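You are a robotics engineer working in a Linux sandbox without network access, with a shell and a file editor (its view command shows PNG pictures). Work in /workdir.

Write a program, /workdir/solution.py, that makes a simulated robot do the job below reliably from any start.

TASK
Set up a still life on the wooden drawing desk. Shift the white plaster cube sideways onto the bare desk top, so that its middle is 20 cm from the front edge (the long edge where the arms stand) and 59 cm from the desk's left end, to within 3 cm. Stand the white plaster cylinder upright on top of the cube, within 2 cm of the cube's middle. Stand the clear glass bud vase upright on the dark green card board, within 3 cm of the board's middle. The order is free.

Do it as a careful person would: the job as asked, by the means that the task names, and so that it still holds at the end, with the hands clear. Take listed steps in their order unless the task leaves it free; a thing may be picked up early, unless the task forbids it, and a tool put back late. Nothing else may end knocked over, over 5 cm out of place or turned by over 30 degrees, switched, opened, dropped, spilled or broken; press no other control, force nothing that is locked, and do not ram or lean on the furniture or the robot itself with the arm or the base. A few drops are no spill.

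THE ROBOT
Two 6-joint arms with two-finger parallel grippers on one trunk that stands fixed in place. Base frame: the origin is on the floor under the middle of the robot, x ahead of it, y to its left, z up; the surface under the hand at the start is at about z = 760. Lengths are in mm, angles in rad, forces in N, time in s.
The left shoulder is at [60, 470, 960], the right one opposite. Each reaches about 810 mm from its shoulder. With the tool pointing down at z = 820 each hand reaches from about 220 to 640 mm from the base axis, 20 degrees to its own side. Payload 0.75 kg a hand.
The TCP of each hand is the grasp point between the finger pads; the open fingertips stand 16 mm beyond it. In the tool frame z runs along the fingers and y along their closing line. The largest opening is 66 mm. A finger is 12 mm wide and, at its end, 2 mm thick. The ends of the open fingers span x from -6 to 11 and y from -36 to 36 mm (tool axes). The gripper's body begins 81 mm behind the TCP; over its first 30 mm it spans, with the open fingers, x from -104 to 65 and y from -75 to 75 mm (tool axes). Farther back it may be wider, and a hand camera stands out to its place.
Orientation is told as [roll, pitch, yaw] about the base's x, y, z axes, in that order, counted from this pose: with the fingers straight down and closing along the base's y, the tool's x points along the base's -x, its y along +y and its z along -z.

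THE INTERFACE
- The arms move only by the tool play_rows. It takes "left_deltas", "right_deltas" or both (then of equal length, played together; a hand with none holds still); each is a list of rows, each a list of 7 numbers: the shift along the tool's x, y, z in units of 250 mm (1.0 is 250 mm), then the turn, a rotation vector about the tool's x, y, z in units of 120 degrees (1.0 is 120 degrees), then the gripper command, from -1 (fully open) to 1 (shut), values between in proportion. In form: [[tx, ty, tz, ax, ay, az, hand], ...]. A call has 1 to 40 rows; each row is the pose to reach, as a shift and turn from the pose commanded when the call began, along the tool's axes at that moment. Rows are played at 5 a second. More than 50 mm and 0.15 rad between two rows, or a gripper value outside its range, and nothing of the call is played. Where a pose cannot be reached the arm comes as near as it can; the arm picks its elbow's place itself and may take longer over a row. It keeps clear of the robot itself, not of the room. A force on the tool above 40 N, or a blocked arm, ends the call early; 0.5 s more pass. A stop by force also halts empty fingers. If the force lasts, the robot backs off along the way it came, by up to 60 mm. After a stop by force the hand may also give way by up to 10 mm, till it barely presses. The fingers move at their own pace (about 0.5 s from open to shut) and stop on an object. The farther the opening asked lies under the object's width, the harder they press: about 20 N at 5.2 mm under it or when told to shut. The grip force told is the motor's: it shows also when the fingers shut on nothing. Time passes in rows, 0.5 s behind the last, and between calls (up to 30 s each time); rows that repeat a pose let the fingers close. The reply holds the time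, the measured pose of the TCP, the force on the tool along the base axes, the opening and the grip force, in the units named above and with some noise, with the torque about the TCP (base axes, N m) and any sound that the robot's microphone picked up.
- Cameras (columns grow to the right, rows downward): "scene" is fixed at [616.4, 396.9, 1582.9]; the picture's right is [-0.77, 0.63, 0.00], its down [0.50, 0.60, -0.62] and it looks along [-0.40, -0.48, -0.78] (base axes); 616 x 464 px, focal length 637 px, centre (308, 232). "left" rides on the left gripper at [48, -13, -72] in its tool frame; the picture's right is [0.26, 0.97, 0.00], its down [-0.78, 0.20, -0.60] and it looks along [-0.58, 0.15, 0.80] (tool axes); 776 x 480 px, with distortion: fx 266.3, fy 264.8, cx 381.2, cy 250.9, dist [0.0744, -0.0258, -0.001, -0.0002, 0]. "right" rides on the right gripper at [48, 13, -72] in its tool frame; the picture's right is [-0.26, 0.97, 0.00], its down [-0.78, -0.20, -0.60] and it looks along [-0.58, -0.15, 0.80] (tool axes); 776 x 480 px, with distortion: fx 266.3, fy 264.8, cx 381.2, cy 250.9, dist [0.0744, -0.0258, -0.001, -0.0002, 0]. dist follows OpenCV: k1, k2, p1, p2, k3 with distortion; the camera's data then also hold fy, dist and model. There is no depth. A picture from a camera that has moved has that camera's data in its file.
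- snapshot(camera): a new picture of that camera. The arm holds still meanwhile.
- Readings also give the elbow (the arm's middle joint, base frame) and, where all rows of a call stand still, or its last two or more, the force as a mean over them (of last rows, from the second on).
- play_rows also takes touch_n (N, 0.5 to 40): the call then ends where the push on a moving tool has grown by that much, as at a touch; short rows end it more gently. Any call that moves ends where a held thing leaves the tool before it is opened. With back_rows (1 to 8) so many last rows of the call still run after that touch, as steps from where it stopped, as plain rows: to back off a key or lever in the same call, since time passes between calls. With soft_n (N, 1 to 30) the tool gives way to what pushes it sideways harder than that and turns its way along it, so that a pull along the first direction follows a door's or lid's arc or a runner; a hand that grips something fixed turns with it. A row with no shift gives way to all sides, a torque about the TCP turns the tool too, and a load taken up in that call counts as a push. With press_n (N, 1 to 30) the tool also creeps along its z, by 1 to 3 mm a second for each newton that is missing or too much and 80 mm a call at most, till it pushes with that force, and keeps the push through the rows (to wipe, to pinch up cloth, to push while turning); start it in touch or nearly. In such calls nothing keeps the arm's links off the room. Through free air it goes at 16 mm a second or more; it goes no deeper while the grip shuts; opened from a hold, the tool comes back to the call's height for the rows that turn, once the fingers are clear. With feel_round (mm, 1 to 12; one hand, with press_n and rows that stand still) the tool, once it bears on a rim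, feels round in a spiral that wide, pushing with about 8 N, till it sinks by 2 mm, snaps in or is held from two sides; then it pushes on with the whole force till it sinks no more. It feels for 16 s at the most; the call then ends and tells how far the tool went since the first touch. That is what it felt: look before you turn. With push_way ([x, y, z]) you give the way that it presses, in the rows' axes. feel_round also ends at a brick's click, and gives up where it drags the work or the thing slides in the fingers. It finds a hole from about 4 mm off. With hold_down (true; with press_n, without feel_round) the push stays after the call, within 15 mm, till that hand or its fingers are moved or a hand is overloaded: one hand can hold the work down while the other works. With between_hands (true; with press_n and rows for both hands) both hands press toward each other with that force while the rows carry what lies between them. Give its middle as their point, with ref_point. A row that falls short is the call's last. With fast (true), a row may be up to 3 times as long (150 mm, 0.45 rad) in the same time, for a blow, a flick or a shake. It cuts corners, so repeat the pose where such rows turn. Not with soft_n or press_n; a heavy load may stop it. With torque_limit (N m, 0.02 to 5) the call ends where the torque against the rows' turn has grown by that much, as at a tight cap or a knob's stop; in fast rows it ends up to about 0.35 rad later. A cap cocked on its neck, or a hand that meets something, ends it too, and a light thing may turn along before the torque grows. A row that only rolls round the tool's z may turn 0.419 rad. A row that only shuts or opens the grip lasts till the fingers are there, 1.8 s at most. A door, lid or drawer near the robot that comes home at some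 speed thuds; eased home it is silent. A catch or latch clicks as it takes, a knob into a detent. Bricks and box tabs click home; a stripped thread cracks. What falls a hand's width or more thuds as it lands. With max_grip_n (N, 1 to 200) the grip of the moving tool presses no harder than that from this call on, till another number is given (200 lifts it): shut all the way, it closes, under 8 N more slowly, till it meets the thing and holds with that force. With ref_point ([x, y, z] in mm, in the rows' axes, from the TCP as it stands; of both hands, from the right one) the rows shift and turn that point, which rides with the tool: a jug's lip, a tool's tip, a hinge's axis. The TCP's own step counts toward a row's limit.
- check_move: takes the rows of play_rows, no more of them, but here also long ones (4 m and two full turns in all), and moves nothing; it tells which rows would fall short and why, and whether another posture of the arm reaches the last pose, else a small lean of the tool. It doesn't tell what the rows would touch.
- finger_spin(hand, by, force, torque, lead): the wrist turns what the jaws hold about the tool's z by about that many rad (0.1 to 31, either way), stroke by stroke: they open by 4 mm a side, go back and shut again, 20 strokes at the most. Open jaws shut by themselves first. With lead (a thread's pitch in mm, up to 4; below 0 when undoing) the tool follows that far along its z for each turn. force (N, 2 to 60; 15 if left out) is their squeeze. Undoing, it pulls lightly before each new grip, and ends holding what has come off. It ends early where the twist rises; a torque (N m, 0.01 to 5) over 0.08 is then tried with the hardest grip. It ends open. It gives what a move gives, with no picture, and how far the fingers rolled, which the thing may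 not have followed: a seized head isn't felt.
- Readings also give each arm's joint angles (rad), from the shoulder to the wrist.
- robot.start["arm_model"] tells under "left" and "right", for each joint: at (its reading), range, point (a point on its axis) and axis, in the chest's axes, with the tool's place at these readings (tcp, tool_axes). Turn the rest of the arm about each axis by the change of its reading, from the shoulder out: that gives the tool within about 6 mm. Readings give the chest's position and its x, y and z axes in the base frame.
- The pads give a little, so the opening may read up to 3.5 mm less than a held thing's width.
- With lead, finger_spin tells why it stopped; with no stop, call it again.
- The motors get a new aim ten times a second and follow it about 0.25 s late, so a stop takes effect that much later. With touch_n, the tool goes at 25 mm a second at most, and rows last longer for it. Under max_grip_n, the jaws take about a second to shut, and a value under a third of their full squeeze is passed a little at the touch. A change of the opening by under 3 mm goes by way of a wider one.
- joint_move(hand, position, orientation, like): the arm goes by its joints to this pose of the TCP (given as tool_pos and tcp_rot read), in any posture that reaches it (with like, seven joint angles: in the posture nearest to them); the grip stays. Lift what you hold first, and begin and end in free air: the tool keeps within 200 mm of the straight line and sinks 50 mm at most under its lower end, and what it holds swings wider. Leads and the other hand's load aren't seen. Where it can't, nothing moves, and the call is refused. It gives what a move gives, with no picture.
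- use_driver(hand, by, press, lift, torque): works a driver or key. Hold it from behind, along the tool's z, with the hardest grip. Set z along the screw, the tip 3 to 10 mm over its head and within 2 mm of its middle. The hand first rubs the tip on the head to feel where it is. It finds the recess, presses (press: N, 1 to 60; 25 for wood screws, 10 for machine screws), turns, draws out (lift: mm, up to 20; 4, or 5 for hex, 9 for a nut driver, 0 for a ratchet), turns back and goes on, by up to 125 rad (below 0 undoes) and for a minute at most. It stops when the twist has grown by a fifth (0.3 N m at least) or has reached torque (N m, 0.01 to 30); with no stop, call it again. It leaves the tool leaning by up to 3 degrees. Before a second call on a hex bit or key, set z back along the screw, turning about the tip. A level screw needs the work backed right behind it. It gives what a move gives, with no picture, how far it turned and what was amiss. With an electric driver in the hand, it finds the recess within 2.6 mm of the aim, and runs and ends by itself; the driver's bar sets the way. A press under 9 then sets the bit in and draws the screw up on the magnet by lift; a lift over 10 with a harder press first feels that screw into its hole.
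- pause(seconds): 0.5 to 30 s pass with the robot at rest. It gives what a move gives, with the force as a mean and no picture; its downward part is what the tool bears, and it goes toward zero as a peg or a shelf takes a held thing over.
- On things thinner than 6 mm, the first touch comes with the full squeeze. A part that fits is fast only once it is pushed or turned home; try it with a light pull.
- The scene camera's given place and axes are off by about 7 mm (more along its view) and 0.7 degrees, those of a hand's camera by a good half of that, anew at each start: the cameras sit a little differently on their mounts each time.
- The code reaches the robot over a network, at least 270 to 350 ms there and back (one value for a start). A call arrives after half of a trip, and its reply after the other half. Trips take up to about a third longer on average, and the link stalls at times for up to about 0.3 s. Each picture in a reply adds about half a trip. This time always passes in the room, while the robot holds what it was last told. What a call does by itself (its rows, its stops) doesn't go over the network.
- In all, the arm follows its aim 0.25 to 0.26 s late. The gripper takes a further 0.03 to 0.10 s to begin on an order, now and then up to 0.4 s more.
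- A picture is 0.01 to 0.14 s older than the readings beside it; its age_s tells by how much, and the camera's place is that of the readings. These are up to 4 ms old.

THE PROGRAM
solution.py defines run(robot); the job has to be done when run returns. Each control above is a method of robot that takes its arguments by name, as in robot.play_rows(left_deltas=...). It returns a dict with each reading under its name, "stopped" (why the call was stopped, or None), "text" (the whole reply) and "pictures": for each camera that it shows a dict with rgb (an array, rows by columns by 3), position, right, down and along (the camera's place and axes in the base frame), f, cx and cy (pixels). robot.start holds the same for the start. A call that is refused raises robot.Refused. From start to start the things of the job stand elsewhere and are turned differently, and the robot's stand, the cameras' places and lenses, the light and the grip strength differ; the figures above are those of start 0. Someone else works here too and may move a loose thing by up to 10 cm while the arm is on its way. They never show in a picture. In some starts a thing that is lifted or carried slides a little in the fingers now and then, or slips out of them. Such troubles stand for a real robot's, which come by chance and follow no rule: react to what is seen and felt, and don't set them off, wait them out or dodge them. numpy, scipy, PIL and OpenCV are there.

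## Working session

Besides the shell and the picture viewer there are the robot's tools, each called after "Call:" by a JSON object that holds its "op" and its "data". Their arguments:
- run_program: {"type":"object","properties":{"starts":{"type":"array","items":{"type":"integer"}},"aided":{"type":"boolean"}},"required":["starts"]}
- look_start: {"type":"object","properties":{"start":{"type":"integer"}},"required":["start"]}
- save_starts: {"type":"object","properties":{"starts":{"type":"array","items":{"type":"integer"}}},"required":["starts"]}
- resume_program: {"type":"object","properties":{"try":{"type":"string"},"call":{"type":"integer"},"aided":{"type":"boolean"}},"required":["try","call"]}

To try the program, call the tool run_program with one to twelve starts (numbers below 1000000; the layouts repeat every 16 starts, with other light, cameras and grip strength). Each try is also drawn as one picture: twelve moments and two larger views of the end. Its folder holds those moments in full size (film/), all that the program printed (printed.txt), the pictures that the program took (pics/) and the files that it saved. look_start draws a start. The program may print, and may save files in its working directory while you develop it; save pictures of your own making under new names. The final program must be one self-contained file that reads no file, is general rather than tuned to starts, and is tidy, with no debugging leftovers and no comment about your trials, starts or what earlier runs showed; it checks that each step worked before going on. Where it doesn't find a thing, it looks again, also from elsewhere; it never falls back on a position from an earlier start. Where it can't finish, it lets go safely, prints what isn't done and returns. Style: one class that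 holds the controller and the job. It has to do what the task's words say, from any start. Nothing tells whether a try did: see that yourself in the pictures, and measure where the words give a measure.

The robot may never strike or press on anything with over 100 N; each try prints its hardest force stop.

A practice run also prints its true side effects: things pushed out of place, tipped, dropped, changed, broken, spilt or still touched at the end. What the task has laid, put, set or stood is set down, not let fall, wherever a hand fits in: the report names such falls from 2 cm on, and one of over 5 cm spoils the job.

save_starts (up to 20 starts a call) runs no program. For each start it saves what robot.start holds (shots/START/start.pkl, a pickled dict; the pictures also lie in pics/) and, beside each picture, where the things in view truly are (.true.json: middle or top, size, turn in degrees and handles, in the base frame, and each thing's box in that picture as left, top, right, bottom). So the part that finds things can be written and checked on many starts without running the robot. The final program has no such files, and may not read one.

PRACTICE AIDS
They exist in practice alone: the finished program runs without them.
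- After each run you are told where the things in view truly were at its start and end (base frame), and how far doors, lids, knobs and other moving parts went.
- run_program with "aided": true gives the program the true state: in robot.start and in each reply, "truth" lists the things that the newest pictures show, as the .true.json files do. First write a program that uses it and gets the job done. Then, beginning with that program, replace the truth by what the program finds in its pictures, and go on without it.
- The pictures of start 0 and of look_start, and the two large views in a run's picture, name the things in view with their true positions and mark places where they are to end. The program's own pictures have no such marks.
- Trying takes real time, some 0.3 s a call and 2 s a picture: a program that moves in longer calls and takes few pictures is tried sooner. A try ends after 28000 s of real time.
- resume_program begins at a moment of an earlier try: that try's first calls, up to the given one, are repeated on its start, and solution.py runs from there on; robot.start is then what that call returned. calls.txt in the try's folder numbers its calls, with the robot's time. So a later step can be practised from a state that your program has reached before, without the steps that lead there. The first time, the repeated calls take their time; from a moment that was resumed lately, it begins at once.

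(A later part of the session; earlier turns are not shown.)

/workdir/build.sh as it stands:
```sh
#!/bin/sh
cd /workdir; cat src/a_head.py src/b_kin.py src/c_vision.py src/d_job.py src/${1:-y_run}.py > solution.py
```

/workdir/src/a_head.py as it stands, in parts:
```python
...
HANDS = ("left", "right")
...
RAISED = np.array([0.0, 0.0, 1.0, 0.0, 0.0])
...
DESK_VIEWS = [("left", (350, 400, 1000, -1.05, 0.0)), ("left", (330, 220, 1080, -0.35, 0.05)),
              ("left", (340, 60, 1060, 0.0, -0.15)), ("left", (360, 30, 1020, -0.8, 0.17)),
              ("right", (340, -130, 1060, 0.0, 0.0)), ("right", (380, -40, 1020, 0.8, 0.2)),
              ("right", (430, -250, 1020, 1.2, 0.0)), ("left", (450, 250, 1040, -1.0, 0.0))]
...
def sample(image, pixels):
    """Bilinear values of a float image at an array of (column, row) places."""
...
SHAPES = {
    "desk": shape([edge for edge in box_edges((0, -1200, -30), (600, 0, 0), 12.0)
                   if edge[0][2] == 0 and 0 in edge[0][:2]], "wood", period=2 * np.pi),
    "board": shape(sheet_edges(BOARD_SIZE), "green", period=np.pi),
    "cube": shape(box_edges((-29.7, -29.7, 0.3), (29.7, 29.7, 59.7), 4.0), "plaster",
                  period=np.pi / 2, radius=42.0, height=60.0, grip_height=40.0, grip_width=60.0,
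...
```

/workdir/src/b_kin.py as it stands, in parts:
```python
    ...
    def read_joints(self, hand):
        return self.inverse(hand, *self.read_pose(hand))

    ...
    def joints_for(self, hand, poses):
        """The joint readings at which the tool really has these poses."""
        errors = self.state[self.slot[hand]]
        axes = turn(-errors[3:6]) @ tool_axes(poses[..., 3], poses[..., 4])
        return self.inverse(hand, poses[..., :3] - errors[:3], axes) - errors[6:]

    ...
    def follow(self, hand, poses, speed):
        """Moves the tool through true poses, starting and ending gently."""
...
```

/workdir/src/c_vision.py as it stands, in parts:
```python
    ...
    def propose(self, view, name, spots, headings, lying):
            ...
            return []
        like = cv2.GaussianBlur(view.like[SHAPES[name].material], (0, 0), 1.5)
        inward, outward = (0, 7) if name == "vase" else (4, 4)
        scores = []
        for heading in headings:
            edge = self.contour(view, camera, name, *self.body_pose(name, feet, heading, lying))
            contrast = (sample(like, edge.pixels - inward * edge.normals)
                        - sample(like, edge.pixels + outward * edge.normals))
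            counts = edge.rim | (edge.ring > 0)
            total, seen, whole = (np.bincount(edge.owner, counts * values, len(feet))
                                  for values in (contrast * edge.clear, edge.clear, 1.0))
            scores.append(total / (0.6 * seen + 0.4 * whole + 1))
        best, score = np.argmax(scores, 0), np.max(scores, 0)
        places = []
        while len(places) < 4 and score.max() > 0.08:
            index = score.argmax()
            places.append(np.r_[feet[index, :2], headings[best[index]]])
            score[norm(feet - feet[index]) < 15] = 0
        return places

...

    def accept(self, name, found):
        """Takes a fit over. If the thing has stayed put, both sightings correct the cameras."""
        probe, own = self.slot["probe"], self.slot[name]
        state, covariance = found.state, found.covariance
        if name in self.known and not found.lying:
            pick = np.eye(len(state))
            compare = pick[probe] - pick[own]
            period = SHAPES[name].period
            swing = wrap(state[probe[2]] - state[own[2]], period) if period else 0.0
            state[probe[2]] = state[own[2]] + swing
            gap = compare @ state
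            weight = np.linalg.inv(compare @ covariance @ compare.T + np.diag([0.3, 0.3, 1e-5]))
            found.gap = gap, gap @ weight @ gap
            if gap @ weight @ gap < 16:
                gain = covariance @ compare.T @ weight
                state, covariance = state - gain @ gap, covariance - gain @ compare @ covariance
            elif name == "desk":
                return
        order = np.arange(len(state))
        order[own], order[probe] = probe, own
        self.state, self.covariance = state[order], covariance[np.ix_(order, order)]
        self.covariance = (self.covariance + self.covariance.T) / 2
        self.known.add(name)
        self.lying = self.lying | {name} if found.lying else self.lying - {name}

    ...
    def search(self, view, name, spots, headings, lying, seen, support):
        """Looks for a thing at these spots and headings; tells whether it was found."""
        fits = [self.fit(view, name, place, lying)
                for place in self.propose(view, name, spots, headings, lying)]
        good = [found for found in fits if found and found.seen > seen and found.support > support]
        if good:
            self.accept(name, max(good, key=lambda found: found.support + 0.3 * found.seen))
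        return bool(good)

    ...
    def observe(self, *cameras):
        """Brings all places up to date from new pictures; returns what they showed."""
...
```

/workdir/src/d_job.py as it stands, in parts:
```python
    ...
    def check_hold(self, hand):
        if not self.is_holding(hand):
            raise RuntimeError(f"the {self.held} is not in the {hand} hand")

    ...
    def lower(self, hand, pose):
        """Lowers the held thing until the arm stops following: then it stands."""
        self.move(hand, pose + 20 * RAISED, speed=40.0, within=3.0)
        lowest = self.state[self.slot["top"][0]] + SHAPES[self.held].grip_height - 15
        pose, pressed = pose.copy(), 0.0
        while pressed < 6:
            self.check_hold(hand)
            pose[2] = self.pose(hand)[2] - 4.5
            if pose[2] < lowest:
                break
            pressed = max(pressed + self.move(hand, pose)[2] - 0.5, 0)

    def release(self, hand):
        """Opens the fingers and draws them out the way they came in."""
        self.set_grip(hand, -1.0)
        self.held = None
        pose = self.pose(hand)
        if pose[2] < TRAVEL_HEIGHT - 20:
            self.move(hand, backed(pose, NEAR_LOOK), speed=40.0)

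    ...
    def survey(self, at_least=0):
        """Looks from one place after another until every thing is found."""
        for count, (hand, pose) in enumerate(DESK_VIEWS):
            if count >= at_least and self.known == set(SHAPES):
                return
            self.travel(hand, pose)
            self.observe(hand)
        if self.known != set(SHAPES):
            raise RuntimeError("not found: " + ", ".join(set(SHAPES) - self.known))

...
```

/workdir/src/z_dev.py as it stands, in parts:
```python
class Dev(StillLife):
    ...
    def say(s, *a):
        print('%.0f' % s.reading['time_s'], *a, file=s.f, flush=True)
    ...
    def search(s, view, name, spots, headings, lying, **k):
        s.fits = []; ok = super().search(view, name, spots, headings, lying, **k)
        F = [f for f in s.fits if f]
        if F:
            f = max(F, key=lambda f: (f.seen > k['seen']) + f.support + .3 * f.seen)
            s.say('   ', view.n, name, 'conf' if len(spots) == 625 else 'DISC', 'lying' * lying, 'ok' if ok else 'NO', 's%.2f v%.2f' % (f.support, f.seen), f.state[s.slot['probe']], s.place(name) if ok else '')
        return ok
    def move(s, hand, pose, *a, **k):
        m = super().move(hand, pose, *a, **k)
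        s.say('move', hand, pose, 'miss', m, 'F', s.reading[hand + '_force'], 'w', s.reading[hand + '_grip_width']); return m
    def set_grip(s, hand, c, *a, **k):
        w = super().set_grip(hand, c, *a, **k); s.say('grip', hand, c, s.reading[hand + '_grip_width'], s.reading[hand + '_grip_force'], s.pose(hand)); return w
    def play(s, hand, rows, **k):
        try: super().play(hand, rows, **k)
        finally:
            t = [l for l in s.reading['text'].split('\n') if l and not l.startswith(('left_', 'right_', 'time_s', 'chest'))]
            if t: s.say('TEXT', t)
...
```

View /workdir/view/rep.png

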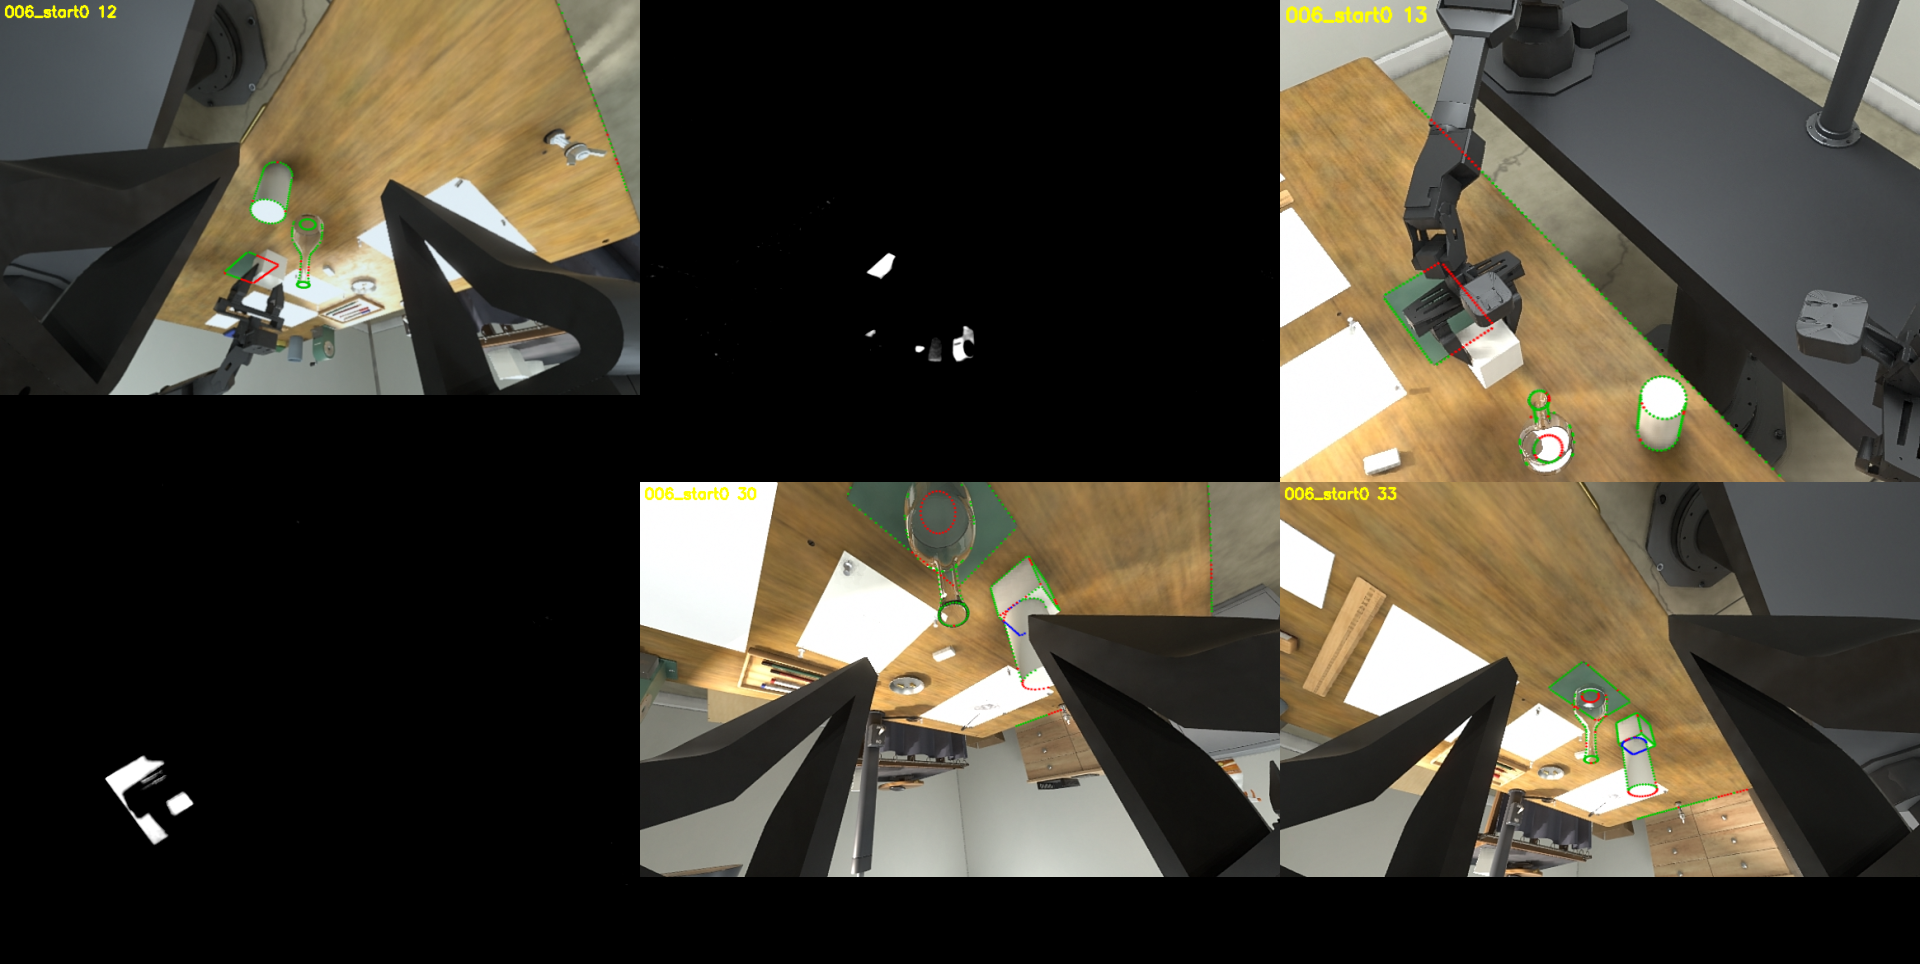

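```bash
cd /workdir && python3 - <<'E'
p='src/c_vision.py'; s=open(p).read()
a=s.index('        counts = edge.rim | (edge.ring > 0)\n        agrees'); b=s.index('    def accept')
s=s[:a]+'''        counts = edge.rim | (edge.ring > 0)
        agrees = used & (np.abs(misses) < np.where(sigma > 2, 2.5, 1.3))
        if SHAPES[name].material == "plaster":
            beyond = sample(view.like["plaster"], edge.pixels + 3 * edge.normals)
            usable &= used | (beyond < 0.5)
        return SimpleNamespace(state=state, covariance=covariance, lying=lying,
                               seen=usable[counts].mean(),
                               support=(agrees & counts).sum() / max((usable & counts).sum(), 1))

'''+s[b:]
s=s.replace("            found.gap = gap, gap @ weight @ gap\n","")
s=s.replace("found.support + 0.3 * found.seen","found.support * found.seen")
open(p,'w').write(s)
p='src/d_job.py'; s=open(p).read()
a=s.index('        self.move(hand, pose + 20 * RAISED'); b=s.index('    def release')
s=s[:a]+'''        lowest = self.state[self.slot["top"][0]] + SHAPES[self.held].grip_height - 15
        pose, pressed = pose.copy(), 0.0
        while pressed < 6:
            self.check_hold(hand)
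            pose[2] = self.pose(hand)[2] - 5
            if pose[2] < lowest:
                break
            pressed = max(pressed + min(self.move(hand, pose)[2], 5) - 1, 0)

'''+s[b:]
s=s.replace('''        for count, (hand, pose) in enumerate(DESK_VIEWS):
''','''        if not at_least and self.known != set(SHAPES):
            self.observe(*HANDS, "scene")
        for count, (hand, pose) in enumerate(DESK_VIEWS):
''')
open(p,'w').write(s)
p='src/z_dev.py'; s=open(p).read()
s=s.replace("('left_', 'right_', 'time_s', 'chest')","('left_', 'right_', 'time_s', 'chest', 'left joints allow', 'right joints allow')")
s=s.replace("f.support + .3 * f.seen","f.support * f.seen")
a=s.index('    def move'); b=s.index('    def set_grip')
s=s[:a]+'''    def follow(s, hand, poses, speed):
        import sys
        q = s.joints_for(hand, np.array(poses[-1])); l0 = np.sign(s.arms[hand].lag); fr = sys._getframe(1)
        tag = fr.f_code.co_name if fr.f_code.co_name != 'move' else fr.f_back.f_code.co_name
        try: super().follow(hand, poses, speed)
        finally:
            l1 = np.sign(s.arms[hand].lag)
            s.say(tag, hand[0], np.array(poses[-1])[:3].round(), 'miss', (s.pose(hand) - poses[-1])[:3].round(1), 'Fz', s.reading[hand + '_force'][2], 'w', s.reading[hand + '_grip_width'],
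                  '#', l0.astype(int).tolist(), l1.astype(int).tolist(), ((s.read_joints(hand) - q) * 1000).round(1).tolist())
'''+s[b:]
open(p,'w').write(s)
E
./build.sh z_dev
```

```text
(no output)
```

Call:
{"op": "run_program", "data": {"starts": [1,3,4,5,6,7,8,9]}}

```text
start 1: the program ran to its end; ended at 791 s after 315 calls; force stops 0; side effects: plaster cylinder tipped; plaster cylinder was dropped, not set down; picture: runs/007_start1/film.png
truly, at the start (base frame, mm): plaster cube middle [480.0, -160.0, 792.0], turned -90.0 degrees; desk front strip top [405.0, -115.0, 760.0], turned -90.0 degrees; plaster cylinder middle [384.0, 106.0, 810.0], turned 166.0 degrees; bud vase middle [525.0, 202.0, 835.0], turned -16.0 degrees; mount board middle [480.0, -160.0, 761.0], turned -90.0 degrees; push pin middle [605.0, 154.0, 773.0], turned -90.0 degrees; push pin middle [588.0, -79.0, 773.0], turned -90.0 degrees
truly, at the end (base frame, mm): plaster cube middle [473.0, -17.0, 790.0], turned -91.0 degrees; desk front strip top [405.0, -115.0, 760.0], turned -90.0 degrees; plaster cylinder middle [422.0, 83.0, 787.0], turned -165.0 degrees; bud vase middle [525.0, 202.0, 835.0], turned -16.0 degrees; mount board middle [480.0, -160.0, 761.0], turned -90.0 degrees; block magnet middle [613.0, 386.0, 763.0], turned -66.0 degrees; wing nut middle [630.0, 517.0, 816.0], turned -90.0 degrees; washer middle [630.0, 517.0, 804.0], turned -90.0 degrees; washer middle [630.0, 517.0, 802.0], turned -90.0 degrees; hex lock nut middle [630.0, 517.0, 797.0], turned -90.0 degrees; tool drawer middle [475.0, -420.0, 665.0], slid to 0.0 (shut 0.0, open 300.0); push pin middle [588.0, -211.0, 773.0], turned -90.0 degrees; eraser middle [650.0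, -5.0, 766.0], turned -20.0 degrees; sketch sheet middle [775.0, 275.0, 760.0], its own corners [[600.0, 389.0, 760.0], [600.0, 150.0, 760.0], [950.0, 150.0, 760.0], [950.0, 400.0, 760.0]], 100% lying open; push pin middle [588.0, -79.0, 773.0], turned -90.0 degrees; block magnet middle [781.0, 393.0, 763.0], turned -14.0 degrees
truly, parts that move: pen drawer slides from 0 (shut) to 300 (open) mm: 0 at the start, 0 to 0 on the way, 0 at the end; tool drawer slides from 0 (shut) to 300 (open) mm: 0 at the start, 0 to 0 on the way, 0 at the end
Trouble: the left arm was stopped: stopped in row 14 (left hand): the held thing left the tool; the commanded pose is now the measured one.
Trouble: not found: cylinder.
Trouble: not found: cylinder.
Trouble: not found: cylinder.
Trouble: not found: cylinder.
Trouble: not found: cylinder.
Trouble: not found: cylinder.
Trouble: not found: cylinder.
Trouble: not found: cylinder.
Trouble: not found: cylinder.
Trouble: not found: cylinder.
Trouble: not found: cylinder.
Trouble: not found: cylinder.
Not done: vase, cylinder

start 3: the program ran to its end; ended at 828 s after 322 calls; force stops 0; side effects: none; picture: runs/007_start3/film.png
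truly, at the start (base frame, mm): plaster cube middle [430.0, -110.0, 792.0], turned -90.0 degrees; desk front strip top [355.0, -65.0, 760.0], turned -90.0 degrees; plaster cylinder middle [403.0, 168.0, 810.0], turned 144.0 degrees; bud vase middle [508.0, 98.0, 835.0], turned -99.0 degrees; mount board middle [430.0, -110.0, 761.0], turned -90.0 degrees; push pin middle [538.0, -29.0, 773.0], turned -90.0 degrees; push pin middle [555.0, 204.0, 773.0], turned -90.0 degrees; eraser middle [600.0, 45.0, 766.0], turned -20.0 degrees; push pin middle [538.0, -161.0, 773.0], turned -90.0 degrees; pencil study sheet middle [635.0, -95.0, 760.0], its own corners [[530.0, -21.0, 760.0], [530.0, -169.0, 760.0], [740.0, -169.0, 760.0], [740.0, -21.0, 760.0]], 100% lying open
truly, at the end (base frame, mm): plaster cube middle [422.0, 34.0, 790.0], turned -89.0 degrees; desk front strip top [355.0, -65.0, 760.0], turned -90.0 degrees; plaster cylinder middle [403.0, 168.0, 810.0], turned 144.0 degrees; bud vase middle [431.0, -111.0, 837.0], turned -100.0 degrees; mount board middle [430.0, -110.0, 761.0], turned -90.0 degrees; push pin middle [555.0, 204.0, 773.0], turned -90.0 degrees; block magnet middle [563.0, 436.0, 763.0], turned -66.0 degrees; eraser middle [600.0, 45.0, 766.0], turned -20.0 degrees; push pin middle [538.0, -29.0, 773.0], turned -90.0 degrees; sketch sheet middle [725.0, 325.0, 760.0], its own corners [[550.0, 439.0, 760.0], [550.0, 200.0, 760.0], [900.0, 200.0, 760.0], [900.0, 450.0, 760.0]], 100% lying open; wing nut middle [580.0, 567.0, 816.0], turned -90.0 degrees; push pin middle [538.0, -161.0, 773.0], turned -90.0 degrees; washer middle [580.0, 567.0, 804.0], turned -90.0 degrees; washer middle [580.0, 567.0, 802.0], turned -90.0 degrees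; hex lock nut middle [580.0, 567.0, 797.0], turned -90.0 degrees; mount board middle [550.0, -585.0, 761.0], turned -87.0 degrees
Trouble: not found: vase.
Trouble: not found: vase.
Trouble: not found: vase.
Trouble: not found: vase.
Trouble: not found: vase.
Trouble: not found: vase.
Trouble: not found: vase.
Trouble: not found: vase.
Trouble: not found: vase.
Trouble: not found: vase.
Trouble: not found: vase.
Trouble: not found: vase.
Not done: vase, cylinder

start 4: the program ran to its end; ended at 227 s after 106 calls; force stops 0; side effects: none; picture: runs/007_start4/film.png
truly, at the start (base frame, mm): plaster cube middle [430.0, -110.0, 792.0], turned -90.0 degrees; desk front strip top [355.0, -65.0, 760.0], turned -90.0 degrees; plaster cylinder middle [377.0, 176.0, 810.0], turned -148.0 degrees; bud vase middle [525.0, 134.0, 835.0], turned -14.0 degrees; mount board middle [430.0, -110.0, 761.0], turned -90.0 degrees; push pin middle [555.0, 203.0, 773.0], turned -90.0 degrees; push pin middle [538.0, -29.0, 773.0], turned -90.0 degrees; pen drawer middle [426.0, 240.0, 665.0], slid to 0.0 (shut 0.0, open 300.0); eraser middle [600.0, 45.0, 766.0], turned -20.0 degrees; push pin middle [538.0, -161.0, 773.0], turned -90.0 degrees
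truly, at the end (base frame, mm): plaster cube middle [422.0, 33.0, 790.0], turned -90.0 degrees; desk front strip top [355.0, -65.0, 760.0], turned -90.0 degrees; plaster cylinder middle [423.0, 33.0, 870.0], turned -148.0 degrees; bud vase middle [430.0, -110.0, 837.0], turned -14.0 degrees; mount board middle [430.0, -110.0, 761.0], turned -90.0 degrees; block magnet middle [563.0, 436.0, 763.0], turned -66.0 degrees; push pin middle [538.0, -161.0, 773.0], turned -90.0 degrees; push pin middle [555.0, 203.0, 773.0], turned -90.0 degrees; wing nut middle [580.0, 567.0, 816.0], turned -90.0 degrees; washer middle [580.0, 567.0, 804.0], turned -90.0 degrees; washer middle [580.0, 567.0, 802.0], turned -90.0 degrees; hex lock nut middle [580.0, 567.0, 797.0], turned -90.0 degrees; mount board middle [550.0, -585.0, 761.0], turned -87.0 degrees
truly, parts that move: pen drawer slides from 0 (shut) to 300 (open) mm: 0 at the start, 0 to 0 on the way, 0 at the end; tool drawer slides from 0 (shut) to 300 (open) mm: 0 at the start, 0 to 0 on the way, 0 at the end
The still life is set up.

start 5: the program ran to its end; ended at 801 s after 329 calls; force stops 0; side effects: none; picture: runs/007_start5/film.png
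truly, at the start (base frame, mm): plaster cube middle [480.0, -160.0, 792.0], turned -90.0 degrees; desk front strip top [405.0, -115.0, 760.0], turned -90.0 degrees; plaster cylinder middle [382.0, 65.0, 810.0], turned 55.0 degrees; bud vase middle [462.0, 161.0, 835.0], turned -104.0 degrees; mount board middle [480.0, -160.0, 761.0], turned -90.0 degrees; push pin middle [605.0, 153.0, 773.0], turned -90.0 degrees; pen drawer middle [476.0, 190.0, 665.0], slid to 0.0 (shut 0.0, open 300.0); push pin middle [588.0, -211.0, 773.0], turned -90.0 degrees; push pin middle [588.0, -79.0, 773.0], turned -90.0 degrees; eraser middle [650.0, -5.0, 766.0], turned -20.0 degrees
truly, at the end (base frame, mm): plaster cube middle [473.0, -16.0, 790.0], turned -91.0 degrees; desk front strip top [405.0, -115.0, 760.0], turned -90.0 degrees; plaster cylinder middle [475.0, -15.0, 870.0], turned 39.0 degrees; bud vase middle [479.0, -161.0, 837.0], turned -103.0 degrees; mount board middle [480.0, -160.0, 761.0], turned -90.0 degrees; push pin middle [605.0, 153.0, 773.0], turned -90.0 degrees; block magnet middle [613.0, 386.0, 763.0], turned -66.0 degrees; pen drawer middle [476.0, 190.0, 665.0], slid to 0.0 (shut 0.0, open 300.0); wing nut middle [630.0, 517.0, 816.0], turned -90.0 degrees; washer middle [630.0, 517.0, 804.0], turned -90.0 degrees; washer middle [630.0, 517.0, 802.0], turned -90.0 degrees; hex lock nut middle [630.0, 517.0, 797.0], turned -90.0 degrees; tool drawer middle [475.0, -420.0, 665.0], slid to 0.0 (shut 0.0, open 300.0); push pin middle [588.0, -211.0, 773.0], turned -90.0 degrees; eraser middle [650.0, -5.0, 766.0], turned -20.0 degrees; sketch sheet middle [775.0, 275.0, 760.0], its own corners [[600.0, 389.0, 760.0], [600.0, 150.0, 760.0], [950.0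, 150.0, 760.0], [950.0, 400.0, 760.0]], 100% lying open
truly, parts that move: pen drawer slides from 0 (shut) to 300 (open) mm: 0 at the start, 0 to 0 on the way, 0 at the end; tool drawer slides from 0 (shut) to 300 (open) mm: 0 at the start, 0 to 0 on the way, 0 at the end
Trouble: the cylinder is not seen where it was.
Trouble: not found: vase.
Trouble: not found: vase.
Trouble: not found: vase.
Trouble: not found: vase.
Trouble: not found: vase.
Trouble: not found: vase.
Trouble: not found: vase.
Trouble: not found: vase.
Trouble: not found: vase.
Not done: vase

start 6: the program ran to its end; ended at 725 s after 293 calls; force stops 0; side effects: none; picture: runs/007_start6/film.png
truly, at the start (base frame, mm): plaster cube middle [430.0, -110.0, 792.0], turned -90.0 degrees; desk front strip top [355.0, -65.0, 760.0], turned -90.0 degrees; plaster cylinder middle [328.0, 174.0, 810.0], turned -163.0 degrees; bud vase middle [462.0, 178.0, 835.0], turned 131.0 degrees; mount board middle [430.0, -110.0, 761.0], turned -90.0 degrees; push pin middle [538.0, -161.0, 773.0], turned -90.0 degrees; push pin middle [538.0, -29.0, 773.0], turned -90.0 degrees; push pin middle [555.0, 204.0, 773.0], turned -90.0 degrees; eraser middle [600.0, 45.0, 766.0], turned -20.0 degrees; pencil study sheet middle [635.0, -95.0, 760.0], its own corners [[530.0, -21.0, 760.0], [530.0, -169.0, 760.0], [740.0, -169.0, 760.0], [740.0, -21.0, 760.0]], 100% lying open; block magnet middle [563.0, 436.0, 763.0], turned -66.0 degrees
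truly, at the end (base frame, mm): plaster cube middle [422.0, 32.0, 790.0], turned -91.0 degrees; desk front strip top [355.0, -65.0, 760.0], turned -90.0 degrees; plaster cylinder middle [338.0, 82.0, 810.0], turned -157.0 degrees; bud vase middle [420.0, -103.0, 837.0], turned 166.0 degrees; mount board middle [430.0, -110.0, 761.0], turned -90.0 degrees; push pin middle [555.0, 204.0, 773.0], turned -90.0 degrees; block magnet middle [563.0, 436.0, 763.0], turned -66.0 degrees; eraser middle [600.0, 45.0, 766.0], turned -20.0 degrees; push pin middle [538.0, -29.0, 773.0], turned -90.0 degrees; sketch sheet middle [725.0, 325.0, 760.0], its own corners [[550.0, 439.0, 760.0], [550.0, 200.0, 760.0], [900.0, 200.0, 760.0], [900.0, 450.0, 760.0]], 100% lying open; wing nut middle [580.0, 567.0, 816.0], turned -90.0 degrees; push pin middle [538.0, -161.0, 773.0], turned -90.0 degrees; washer middle [580.0, 567.0, 804.0], turned -90.0 degrees; washer middle [580.0, 567.0, 802.0], turned -90.0 degrees; hex lock nut middle [580.0, 567.0, 797.0], turned -90.0 degrees; mount board middle [550.0, -585.0, 761.0], turned -87.0 degrees
Trouble: the cylinder is not where it was.
Trouble: the vase is not seen where it was.
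Trouble: not found: vase.
Trouble: not found: vase.
Trouble: not found: vase.
Trouble: not found: vase.
Trouble: not found: vase.
Trouble: not found: vase.
Trouble: not found: vase.
Trouble: not found: vase.
Trouble: not found: vase.
Trouble: not found: vase.
Not done: vase, cylinder

start 7: the program ran to its end; ended at 228 s after 104 calls; force stops 0; side effects: none; picture: runs/007_start7/film.png
truly, at the start (base frame, mm): plaster cube middle [430.0, -160.0, 792.0], turned -90.0 degrees; desk front strip top [355.0, -115.0, 760.0], turned -90.0 degrees; plaster cylinder middle [268.0, 172.0, 810.0], turned -67.0 degrees; bud vase middle [382.0, 75.0, 835.0], turned 175.0 degrees; mount board middle [430.0, -160.0, 761.0], turned -90.0 degrees; push pin middle [555.0, 153.0, 773.0], turned -90.0 degrees; push pin middle [538.0, -79.0, 773.0], turned -90.0 degrees; eraser middle [600.0, -5.0, 766.0], turned -20.0 degrees; push pin middle [538.0, -211.0, 773.0], turned -90.0 degrees; block magnet middle [563.0, 386.0, 763.0], turned -66.0 degrees
truly, at the end (base frame, mm): plaster cube middle [423.0, -17.0, 790.0], turned -90.0 degrees; desk front strip top [355.0, -115.0, 760.0], turned -90.0 degrees; plaster cylinder middle [422.0, -17.0, 870.0], turned -68.0 degrees; bud vase middle [428.0, -160.0, 837.0], turned 174.0 degrees; mount board middle [430.0, -160.0, 761.0], turned -90.0 degrees; block magnet middle [563.0, 386.0, 763.0], turned -66.0 degrees; push pin middle [538.0, -211.0, 773.0], turned -90.0 degrees; wing nut middle [580.0, 517.0, 816.0], turned -90.0 degrees; washer middle [580.0, 517.0, 804.0], turned -90.0 degrees; washer middle [580.0, 517.0, 802.0], turned -90.0 degrees; hex lock nut middle [580.0, 517.0, 797.0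], turned -90.0 degrees; push pin middle [555.0, 153.0, 773.0], turned -90.0 degrees
truly, parts that move: pen drawer slides from 0 (shut) to 300 (open) mm: 0 at the start, 0 to 0 on the way, 0 at the end
The still life is set up.

start 8: the program ran to its end; ended at 789 s after 324 calls; force stops 0; side effects: none; picture: runs/007_start8/film.png
truly, at the start (base frame, mm): plaster cube middle [430.0, -160.0, 792.0], turned -90.0 degrees; desk front strip top [355.0, -115.0, 760.0], turned -90.0 degrees; plaster cylinder middle [411.0, 111.0, 810.0], turned -96.0 degrees; bud vase middle [513.0, 2.0, 835.0], turned 151.0 degrees; mount board middle [430.0, -160.0, 761.0], turned -90.0 degrees; push pin middle [555.0, 154.0, 773.0], turned -90.0 degrees; push pin middle [538.0, -211.0, 773.0], turned -90.0 degrees; push pin middle [538.0, -79.0, 773.0], turned -90.0 degrees; eraser middle [600.0, -5.0, 766.0], turned -20.0 degrees; pencil study sheet middle [635.0, -145.0, 760.0], its own corners [[530.0, -71.0, 760.0], [530.0, -219.0, 760.0], [740.0, -219.0, 760.0], [740.0, -71.0, 760.0]], 100% lying open
truly, at the end (base frame, mm): plaster cube middle [422.0, -19.0, 790.0], turned -88.0 degrees; desk front strip top [355.0, -115.0, 760.0], turned -90.0 degrees; plaster cylinder middle [424.0, -19.0, 870.0], turned -94.0 degrees; bud vase middle [429.0, -160.0, 837.0], turned 157.0 degrees; mount board middle [430.0, -160.0, 761.0], turned -90.0 degrees; push pin middle [555.0, 154.0, 773.0], turned -90.0 degrees; block magnet middle [563.0, 386.0, 763.0], turned -66.0 degrees; wing nut middle [580.0, 517.0, 816.0], turned -90.0 degrees; washer middle [580.0, 517.0, 804.0], turned -90.0 degrees; washer middle [580.0, 517.0, 802.0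], turned -90.0 degrees; hex lock nut middle [580.0, 517.0, 797.0], turned -90.0 degrees; push pin middle [538.0, -211.0, 773.0], turned -90.0 degrees; sketch sheet middle [725.0, 275.0, 760.0], its own corners [[550.0, 389.0, 760.0], [550.0, 150.0, 760.0], [900.0, 150.0, 760.0], [900.0, 400.0, 760.0]], 100% lying open; eraser middle [600.0, -5.0, 766.0], turned -20.0 degrees; block magnet middle [731.0, 393.0, 763.0], turned -14.0 degrees; push pin middle [538.0, -79.0, 773.0], turned -90.0 degrees
Trouble: the cube is not seen where it was.
Trouble: not found: vase.
Trouble: not found: vase.
Trouble: not found: vase.
Trouble: not found: vase.
Trouble: not found: vase.
Trouble: not found: vase.
Trouble: not found: vase.
Trouble: not found: vase.
Trouble: not found: vase.
Not done: vase

start 9: the program ran to its end; ended at 229 s after 106 calls; force stops 0; side effects: none; picture: runs/007_start9/film.png
truly, at the start (base frame, mm): plaster cube middle [480.0, -160.0, 792.0], turned -90.0 degrees; desk front strip top [405.0, -115.0, 760.0], turned -90.0 degrees; plaster cylinder middle [505.0, 174.0, 810.0], turned 96.0 degrees; bud vase middle [454.0, 80.0, 835.0], turned -36.0 degrees; mount board middle [480.0, -160.0, 761.0], turned -90.0 degrees; push pin middle [588.0, -211.0, 773.0], turned -90.0 degrees; push pin middle [605.0, 154.0, 773.0], turned -90.0 degrees; push pin middle [588.0, -79.0, 773.0], turned -90.0 degrees; eraser middle [650.0, -5.0, 766.0], turned -20.0 degrees
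truly, at the end (base frame, mm): plaster cube middle [473.0, -15.0, 790.0], turned -91.0 degrees; desk front strip top [405.0, -115.0, 760.0], turned -90.0 degrees; plaster cylinder middle [473.0, -17.0, 870.0], turned 96.0 degrees; bud vase middle [480.0, -159.0, 837.0], turned -37.0 degrees; mount board middle [480.0, -160.0, 761.0], turned -90.0 degrees; tool drawer middle [475.0, -420.0, 665.0], slid to 0.0 (shut 0.0, open 300.0); push pin middle [588.0, -211.0, 773.0], turned -90.0 degrees; block magnet middle [613.0, 386.0, 763.0], turned -66.0 degrees; wing nut middle [630.0, 517.0, 816.0], turned -90.0 degrees; washer middle [630.0, 517.0, 804.0], turned -90.0 degrees; washer middle [630.0, 517.0, 802.0], turned -90.0 degrees; hex lock nut middle [630.0, 517.0, 797.0], turned -90.0 degrees; pen drawer middle [475.0, 190.0, 665.0], slid to 0.0 (shut 0.0, open 300.0)
truly, parts that move: tool drawer slides from 0 (shut) to 300 (open) mm: 0 at the start, 0 to 0 on the way, 0 at the end; pen drawer slides from 0 (shut) to 300 (open) mm: 0 at the start, 0 to 0 on the way, 0 at the end
The still life is set up.
```

```bash
cd /workdir; grep -v -E "conf  ok" runs/007_start1/dev.txt | cut -d'#' -f1 | grep -A28 "PLAN left cyl" | cut -c1-200; for k in 3 6; do echo == $k; grep -E "vase|LOOK" runs/007_start$k/dev.txt | grep -A22 "PLAN.*vase" | cut -c1-110 | head -40; done
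```

```text
119 PLAN left cylinder [383.99 107.66 828.74  -1.4    0.44] [472.87 -16.5  888.74  -1.2    0.44] mid [398.43  75.58 891.65  -1.3    0.44] cost 0.80
124 travel r [ 300. -370. 1030.] miss [-1.8 -1.4  3.9] Fz 3.2 w 66.2 
128 travel l [375. 162. 947.] miss [ 2.3 -1.  -7.7] Fz 6.9 w 66.2 
128 LOOK 15 left [377.19 161.22 938.79  -1.41   0.42]
132 take l [380. 132. 883.] miss [ 1.   0.2 -0.4] Fz 3.0 w 66.2 
132 LOOK 16 left [381.1  131.95 882.67  -1.4    0.43]
132     16 desk conf  NO s1.00 v0.09 [273.72 585.19  -0.  ] 
134 take l [380. 131. 883.] miss [ 0.4  1.3 -1. ] Fz 4.7 w 66.2 
137 take l [383. 116. 848.] miss [ 0.3 -1.2  0.6] Fz 3.2 w 66.2 
139 take l [385. 106. 828.] miss [ 0.7 -0.6  0.4] Fz 4.1 w 66.2 
141 grip left 1.0 53.0 32.2 [385.55 104.89 828.71  -1.4    0.44]
144 carry l [384. 108. 866.] miss [-1.3  3.5 -4.9] Fz -12.6 w 53.0 
145 carry l [384. 108. 866.] miss [-0.2 -1.9  0.5] Fz -9.8 w 53.0 
149 TEXT ['stopped in row 14 (left hand): the held thing left the tool; the commanded pose is now the measured one']
149 carry l [473. -17. 926.] miss [1.5 1.1 1.8] Fz 2.9 w 0.0 
149 LETGO
152 grip left -1.0 66.0 0.1 [473.05 -15.72 925.8   -1.2    0.44]
155 release l [464.   8. 980.] miss [-1.   0.8 -3.2] Fz 1.7 w 66.0 
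155 LOOK 17 left [463.18   9.01 976.64  -1.2    0.43]
155 LOOK 18 right [ 296.35 -373.25 1033.11    1.1     0.13]
155 LOOK 19 scene 
155     17 cylinder DISC  NO s0.29 v0.66 [460.12  10.78   0.  ] 
155     18 cylinder DISC  NO s0.35 v0.72 [441.09 -75.31   0.  ] 
155     19 cylinder DISC  NO s0.35 v0.80 [248.15 176.04   0.  ] 
164 travel l [ 350.  400. 1000.] miss [0.4 1.  2.7] Fz 1.1 w 66.0 
164 LOOK 20 left [ 350.76  401.42 1002.6    -1.05    0.03]
164     20 board conf  NO s0.97 v0.35 [ 476.86 -157.73   -0.01] 
164     20 board DISC  NO s0.93 v0.34 [ 476.26 -158.     -0.01] 
164     20 cylinder DISC  NO s0.69 v0.81 [416.41 103.65   0.  ] 
== 3
113 PLAN left vase [513.43  95.81 877.59  -1.     0.61] [ 434.23 -111.94  879.59   -1.      0.61] mid [533.83 
123 LOOK 15 left [475.52 157.81 974.82  -1.01   0.59]
123     15 vase conf  ok s0.85 v1.00 [513.77  94.56   0.  ] [513.66  95.22   0.  ]
127 LOOK 16 left [495.38 123.14 927.81  -1.     0.61]
127     16 vase conf  ok s0.81 v0.89 [513.75  94.81   0.  ] [513.73  95.     0.  ]
145 LOOK 17 right [ 296.59 -374.35 1030.79    1.1     0.13]
145 LOOK 18 scene 
169 LOOK 19 left [392.03 -50.31 988.23  -1.01   0.62]
169     19 vase conf  NO s0.65 v0.99 [ 434.03 -114.56    0.  ] 
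169     19 vase DISC  NO s0.64 v0.99 [ 434.02 -114.51    0.  ] 
169 LOOK 20 left [392.2  -50.3  988.17  -1.01   0.62]
169 LOOK 21 right [ 294.65 -372.87 1030.54    1.11    0.13]
169 LOOK 22 scene 
169     20 vase DISC  NO s0.67 v0.99 [ 433.01 -114.8     0.  ] 
169     21 vase DISC  NO s0.62 v1.00 [ 434.14 -114.17    0.  ] 
169     22 vase DISC  NO s0.62 v1.00 [ 432.36 -114.95    0.  ] 
180 LOOK 23 left [ 347.92  401.43 1002.37   -1.05    0.02]
180     23 vase DISC  NO s0.28 v1.00 [567.69 177.69   0.  ] 
186 LOOK 24 left [ 332.47  219.63 1077.37   -0.35    0.05]
186     24 vase DISC  NO s0.38 v1.00 [617.15  32.97   0.  ] 
191 LOOK 25 left [ 340.13   58.68 1058.92   -0.01   -0.15]
191     25 vase DISC  NO s0.29 v1.00 [566.41 221.32   0.  ] 
197 LOOK 26 left [ 358.96   29.98 1015.57   -0.8     0.16]
== 6
110 PLAN left vase [469.05 175.53 878.47  -1.4    0.61] [ 436.56 -112.25  880.47   -1.      0.61] mid [542.81 
119 LOOK 15 left [459.2  249.66 976.57  -1.4    0.6 ]
119     15 vase conf  ok s0.79 v1.00 [469.89 174.14   0.  ] [469.62 174.72   0.  ]
122 LOOK 16 left [464.09 208.56 927.99  -1.4    0.61]
122     16 vase conf  ok s0.80 v0.88 [469.88 174.54   0.  ] [469.75 174.6    0.  ]
142 LOOK 17 right [ 297.3  -374.43 1031.14    1.1     0.13]
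142 LOOK 18 scene 
156 LOOK 19 left [397.99 -49.74 989.    -1.     0.61]
156     19 vase conf  ok s0.77 v0.80 [ 426.73 -106.19    0.4 ] [ 426.74 -106.19    0.4 ]
161 LOOK 20 left [341.66 215.34 949.71  -1.8    0.36]
170 LOOK 21 left [340.95 188.22 887.86  -1.8    0.35]
176 PLAN right vase [ 426.66 -106.05  879.45   -0.6     0.35] [ 449.04 -110.24  879.45   -0.6     0.35] mid [ 
184 LOOK 22 right [392.08 -79.39 992.96  -0.6    0.35]
184     22 vase conf  NO s0.57 v1.00 [ 427.54 -104.72    0.4 ] 
184     22 vase DISC  NO s0.57 v1.00 [ 427.51 -104.71    0.  ] 
184 LOOK 23 left [ 299.34  370.15 1027.82   -1.15    0.11]
184 LOOK 24 right [392.11 -79.44 993.59  -0.6    0.35]
184 LOOK 25 scene 
184     23 vase DISC  NO s0.29 v1.00 [433.34  83.7    0.  ] 
184     24 vase DISC  NO s0.59 v1.00 [ 427.21 -105.7     0.  ] 
184     25 vase DISC  NO s0.65 v1.00 [ 426.13 -106.23    0.  ] 
193 LOOK 26 left [352.38 399.46 997.59  -1.05  -0.01]
193     26 vase DISC  NO s0.27 v1.00 [577.5  190.58   0.  ] 
203 LOOK 27 left [ 328.03  218.71 1077.96   -0.35    0.04]
203     27 vase DISC  NO s0.36 v1.00 [605.07  68.87   0.  ] 
208 LOOK 28 left [ 341.8    60.37 1060.55   -0.     -0.15]
208     28 vase DISC  NO s0.29 v1.00 [692.7   59.04   0.  ] 
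214 LOOK 29 left [ 354.96   30.84 1016.63   -0.79    0.16]
214     29 vase DISC  NO s0.66 v1.00 [ 426.77 -105.01    0.  ] 
223 LOOK 30 right [ 341.31 -127.57 1055.16    0.01   -0.  ]
223     30 vase DISC  NO s0.67 v1.00 [ 426.61 -105.84    0.  ] 
228 LOOK 31 right [ 380.67  -39.49 1019.09    0.8     0.2 ]
228     31 vase DISC  NO s0.59 v1.00 [ 426.58 -106.14    0.  ] 
234 LOOK 32 right [ 429.83 -252.16 1018.78    1.2     0.  ]
```

```bash
cd /workdir && cat > dev/low.py <<'E'
import sys,re,glob
for f in sorted(sum((glob.glob(f'runs/{a}*/dev.txt') for a in sys.argv[1:]),[])):
    print(f); cur=None
    for l in open(f):
        w=l.split()
        if w[1]=='PLAN':
            if cur: print(cur)
            B=re.findall(r'\[([^\]]*)\]',l); z=float(B[1].split()[2]); cur=f'  {w[0]} {w[2][0]} {w[3]}'; low=0
        elif w[1]=='grip' and cur:
            if w[3]=='1.0': cur+=f' w{w[4]}'
            else: cur+=f' => dz {last-z:.0f} w{wd}' if low else ' open'; print(cur); cur=None
        elif w[1]=='carry' and cur:
            B=re.findall(r'\[([^\]]*)\]',l); cur+=' c%.0f'%float(B[1].split()[2])
        elif w[1]=='lower' and cur:
            B=re.findall(r'\[([^\]]*)\]',l); m=float(B[1].split()[2]); last=float(B[0].split()[2])+m; cur+=' %.0f'%m; low=1; wd=w[w.index('w')+1]
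        elif w[1]=='TEXT': print('   ',l.strip()[:200])
    if cur: print(cur)
E
python3 dev/low.py 007
```

```text
runs/007_start1/dev.txt
  55 r cube w59.5 c-4 c-3 c2 c-0 -3 2 -1 2 -2 2 -1 5 4 => dz 0 w59.5
    149 TEXT ['stopped in row 14 (left hand): the held thing left the tool; the commanded pose is now the measured one']
  119 l cylinder w53.0 c-5 c0 c2 open
runs/007_start3/dev.txt
  60 r cube w59.8 c-7 c1 c0 0 -2 -1 2 -1 2 -2 4 5 => dz -1 w59.8
  113 l vase w17.0 c-10 c-0 c3 2 -6 3 -6 2 -2 4 5 => dz 2 w17.0
runs/007_start4/dev.txt
  58 r cube w59.7 c-6 c0 c-1 1 0 1 -0 -0 -1 -0 5 5 => dz 1 w59.7
  108 l vase w16.8 c-9 c0 c-3 4 -2 0 -1 -0 -1 3 1 5 => dz -1 w16.8
  166 l cylinder w53.0 c-5 c-0 c-0 -2 -2 3 -2 1 -2 2 5 5 => dz 0 w52.8
runs/007_start5/dev.txt
  55 r cube w59.7 c-6 c-0 c2 0 -2 0 2 -1 -1 2 -1 5 4 => dz -2 w59.7
  109 l cylinder open
  130 r cylinder w53.1 c-14 c-1 c-0 7 2 -3 1 0 -2 2 0 1 5 5 => dz -0 w53.1
  195 l vase w17.5 c-2 c0 3 -1 0 1 -0 1 -2 2 2 5 => dz -2 w17.5
  248 r vase w17.3 c-10 c-2 c5 2 -3 0 0 1 -2 0 1 5 5 => dz 2 w17.3
runs/007_start6/dev.txt
  54 r cube w59.8 c-7 c2 c1 -1 -3 3 -0 2 1 -1 2 4 5 => dz -1 w59.8
  110 l vase w17.2 c-3 c2 c-7 -3 5 5 => dz 22 w19.4
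  156 l cylinder open
  176 r vase
runs/007_start7/dev.txt
  56 r cube w59.7 c-7 c3 c-0 -0 -0 1 -1 2 -1 -0 2 5 5 => dz -2 w59.7
  111 r vase w17.7 c-12 c1 c5 -1 -0 0 -0 0 0 1 -0 2 5 5 => dz -0 w17.7
  170 l cylinder w53.3 c-2 c-7 -7 -3 3 2 4 2 => dz 1 w53.3
runs/007_start8/dev.txt
  58 l cylinder w52.8 c-6 c0 c4 5 5 => dz 40 w51.1
  110 r cube open
  126 r cube w59.6 c-4 c-0 c-1 -0 2 -1 1 1 -1 0 3 5 5 => dz -0 w59.6
  182 r vase w17.5 c-11 c1 c5 0 -0 2 0 -1 1 -0 0 1 6 4 => dz -0 w17.2
  238 l cylinder w53.5 c-2 c-2 0 -6 0 2 4 1 1 2 5 => dz -1 w53.5
runs/007_start9/dev.txt
  55 r cube w59.1 c-9 c0 c2 0 -4 0 3 -1 2 -2 2 5 5 => dz 1 w59.1
  109 r vase w17.1 c-14 c4 c-6 c1 c-11 0 1 -1 -2 2 4 5 => dz -0 w17.1
  166 l cylinder w52.8 c-9 c1 c1 -2 -0 -6 5 -2 3 2 3 5 => dz 1 w52.8
```

```bash
cd /workdir && grep -v -E "conf  ok" runs/007_start8/dev.txt | cut -d'#' -f1 | grep -m1 -A24 "PLAN left cyl" | cut -c1-160; python3 dev/rep.py 007_start3 15 16 19 21 22 007_start6 22 21 30 007_start1 17
```

```text
58 PLAN left cylinder [406.68 114.84 827.33  -1.2    0.17] [386.09 197.52 827.33  -1.2    0.17] mid [396.39 216.18 864.33  -1.2    0.17] cost 2.28
70 travel r [ 300. -370. 1030.] miss [-3.2 -0.5  3.5] Fz 5.0 w 65.9 
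74 travel l [398. 136. 955.] miss [ 0.5 -0.9 -7.8] Fz 2.9 w 66.0 
74 LOOK 10 left [399.01 135.28 947.53  -1.21   0.15]
74     10 desk conf  NO s1.00 v0.10 [223.06 596.77  -0.01] 
74     10 board conf  NO s0.61 v0.68 [ 425.85 -154.41    0.01] 
74     10 board DISC  NO s0.62 v0.68 [ 426.41 -153.45    0.01] 
74     10 cube DISC  NO s0.00 v0.50 [407.45 123.18   0.09] 
78 take l [403. 125. 886.] miss [1.4 1.2 1.2] Fz 5.8 w 66.0 
80 take l [403. 125. 886.] miss [ 0.2  0.4 -0.3] Fz 4.9 w 66.0 
80 LOOK 11 left [403.01 125.56 885.92  -1.2    0.17]
80     11 desk conf  NO s0.92 v0.08 [214.81 597.47   0.  ] 
80     11 board conf  NO s0.65 v0.66 [ 427.37 -153.88    0.01] 
80     11 board DISC  NO s0.63 v0.66 [ 427.87 -154.48    0.01] 
80     11 vase DISC  NO s0.29 v0.49 [438.11  82.3    0.  ] 
83 take l [403. 125. 886.] miss [ 0.9 -1.   1.7] Fz -0.9 w 66.0 
84 take l [403. 125. 886.] miss [-0.7  0.7 -2.6] Fz 4.1 w 66.0 
86 take l [403. 125. 886.] miss [-0.3 -1.4  0.9] Fz -2.0 w 66.0 
88 take l [405. 119. 848.] miss [-0.8  2.7 -0.8] Fz 4.0 w 66.0 
91 take l [407. 115. 827.] miss [ 2.7 -2.3  2.5] Fz 3.1 w 66.0 
93 grip left 1.0 52.8 24.3 [410.74 110.66 829.21  -1.19   0.19]
95 carry l [407. 115. 864.] miss [-1.2  3.9 -6.1] Fz -12.1 w 52.9 
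97 carry l [407. 115. 864.] miss [-0.5  0.2  0.2] Fz -9.9 w 52.9 
100 carry l [386. 198. 864.] miss [ 1.8 -0.1  3.9] Fz -2.5 w 51.1 
101 lower l [386. 198. 863.] miss [ 1.8 -0.5  4.7] Fz 15.5 w 51.1 
007_start3 15 left | des NO s1.00 v0.09 [228. 592.] | boa ok s0.99 v0.83 [ 432. -114.] | cub ok s1.00 v0.63 [428.  32.] | vas ok s0.85 v1.00 [514.  95.]
007_start3 16 left | boa ok s1.00 v0.76 [ 434. -113.] | cub ok s1.00 v0.45 [427.  32.] | vas ok s0.81 v0.89 [514.  95.]
007_start3 19 left | des ok s1.00 v0.13 [228. 591.] | boa NO s0.60 v0.59 [ 433. -113.] | vas NO s0.65 v0.99 [ 434. -115.]
007_start3 21 right | des NO s0.64 v0.37 [227. 615.] | boa ok s0.73 v1.00 [ 432. -115.] | cub ok s0.95 v1.00 [426.  32.] | cyl ok s0.93 v0.91 [407. 163.]
007_start3 22 scene | des ok s0.88 v0.63 [231. 591.] | boa ok s0.85 v1.00 [ 433. -113.] | cub ok s1.00 v1.00 [425.  30.] | cyl ok s0.98 v1.00 [408. 164.]
007_start6 22 right | des ok s1.00 v0.20 [228. 595.] | boa ok s0.84 v0.78 [ 437. -111.] | vas NO s0.57 v1.00 [ 428. -105.]
007_start6 21 left | des ok s0.95 v0.43 [230. 588.] | boa ok s0.82 v0.46 [ 449. -110.] | cub ok s0.94 v0.56 [429.  29.] | cyl NO s0.21 v0.91 [339. 132.]
007_start6 30 right | des ok s0.96 v0.19 [230. 588.] | boa ok s0.91 v0.91 [ 436. -113.] | cub ok s0.98 v0.64 [429.  30.] | cyl ok s0.88 v0.92 [345.  80.]
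007_start1 17 left | des ok s1.00 v0.16 [271. 598.] | boa ok s0.99 v0.82 [ 478. -157.] | cub ok s0.92 v0.76 [473. -16.]
```

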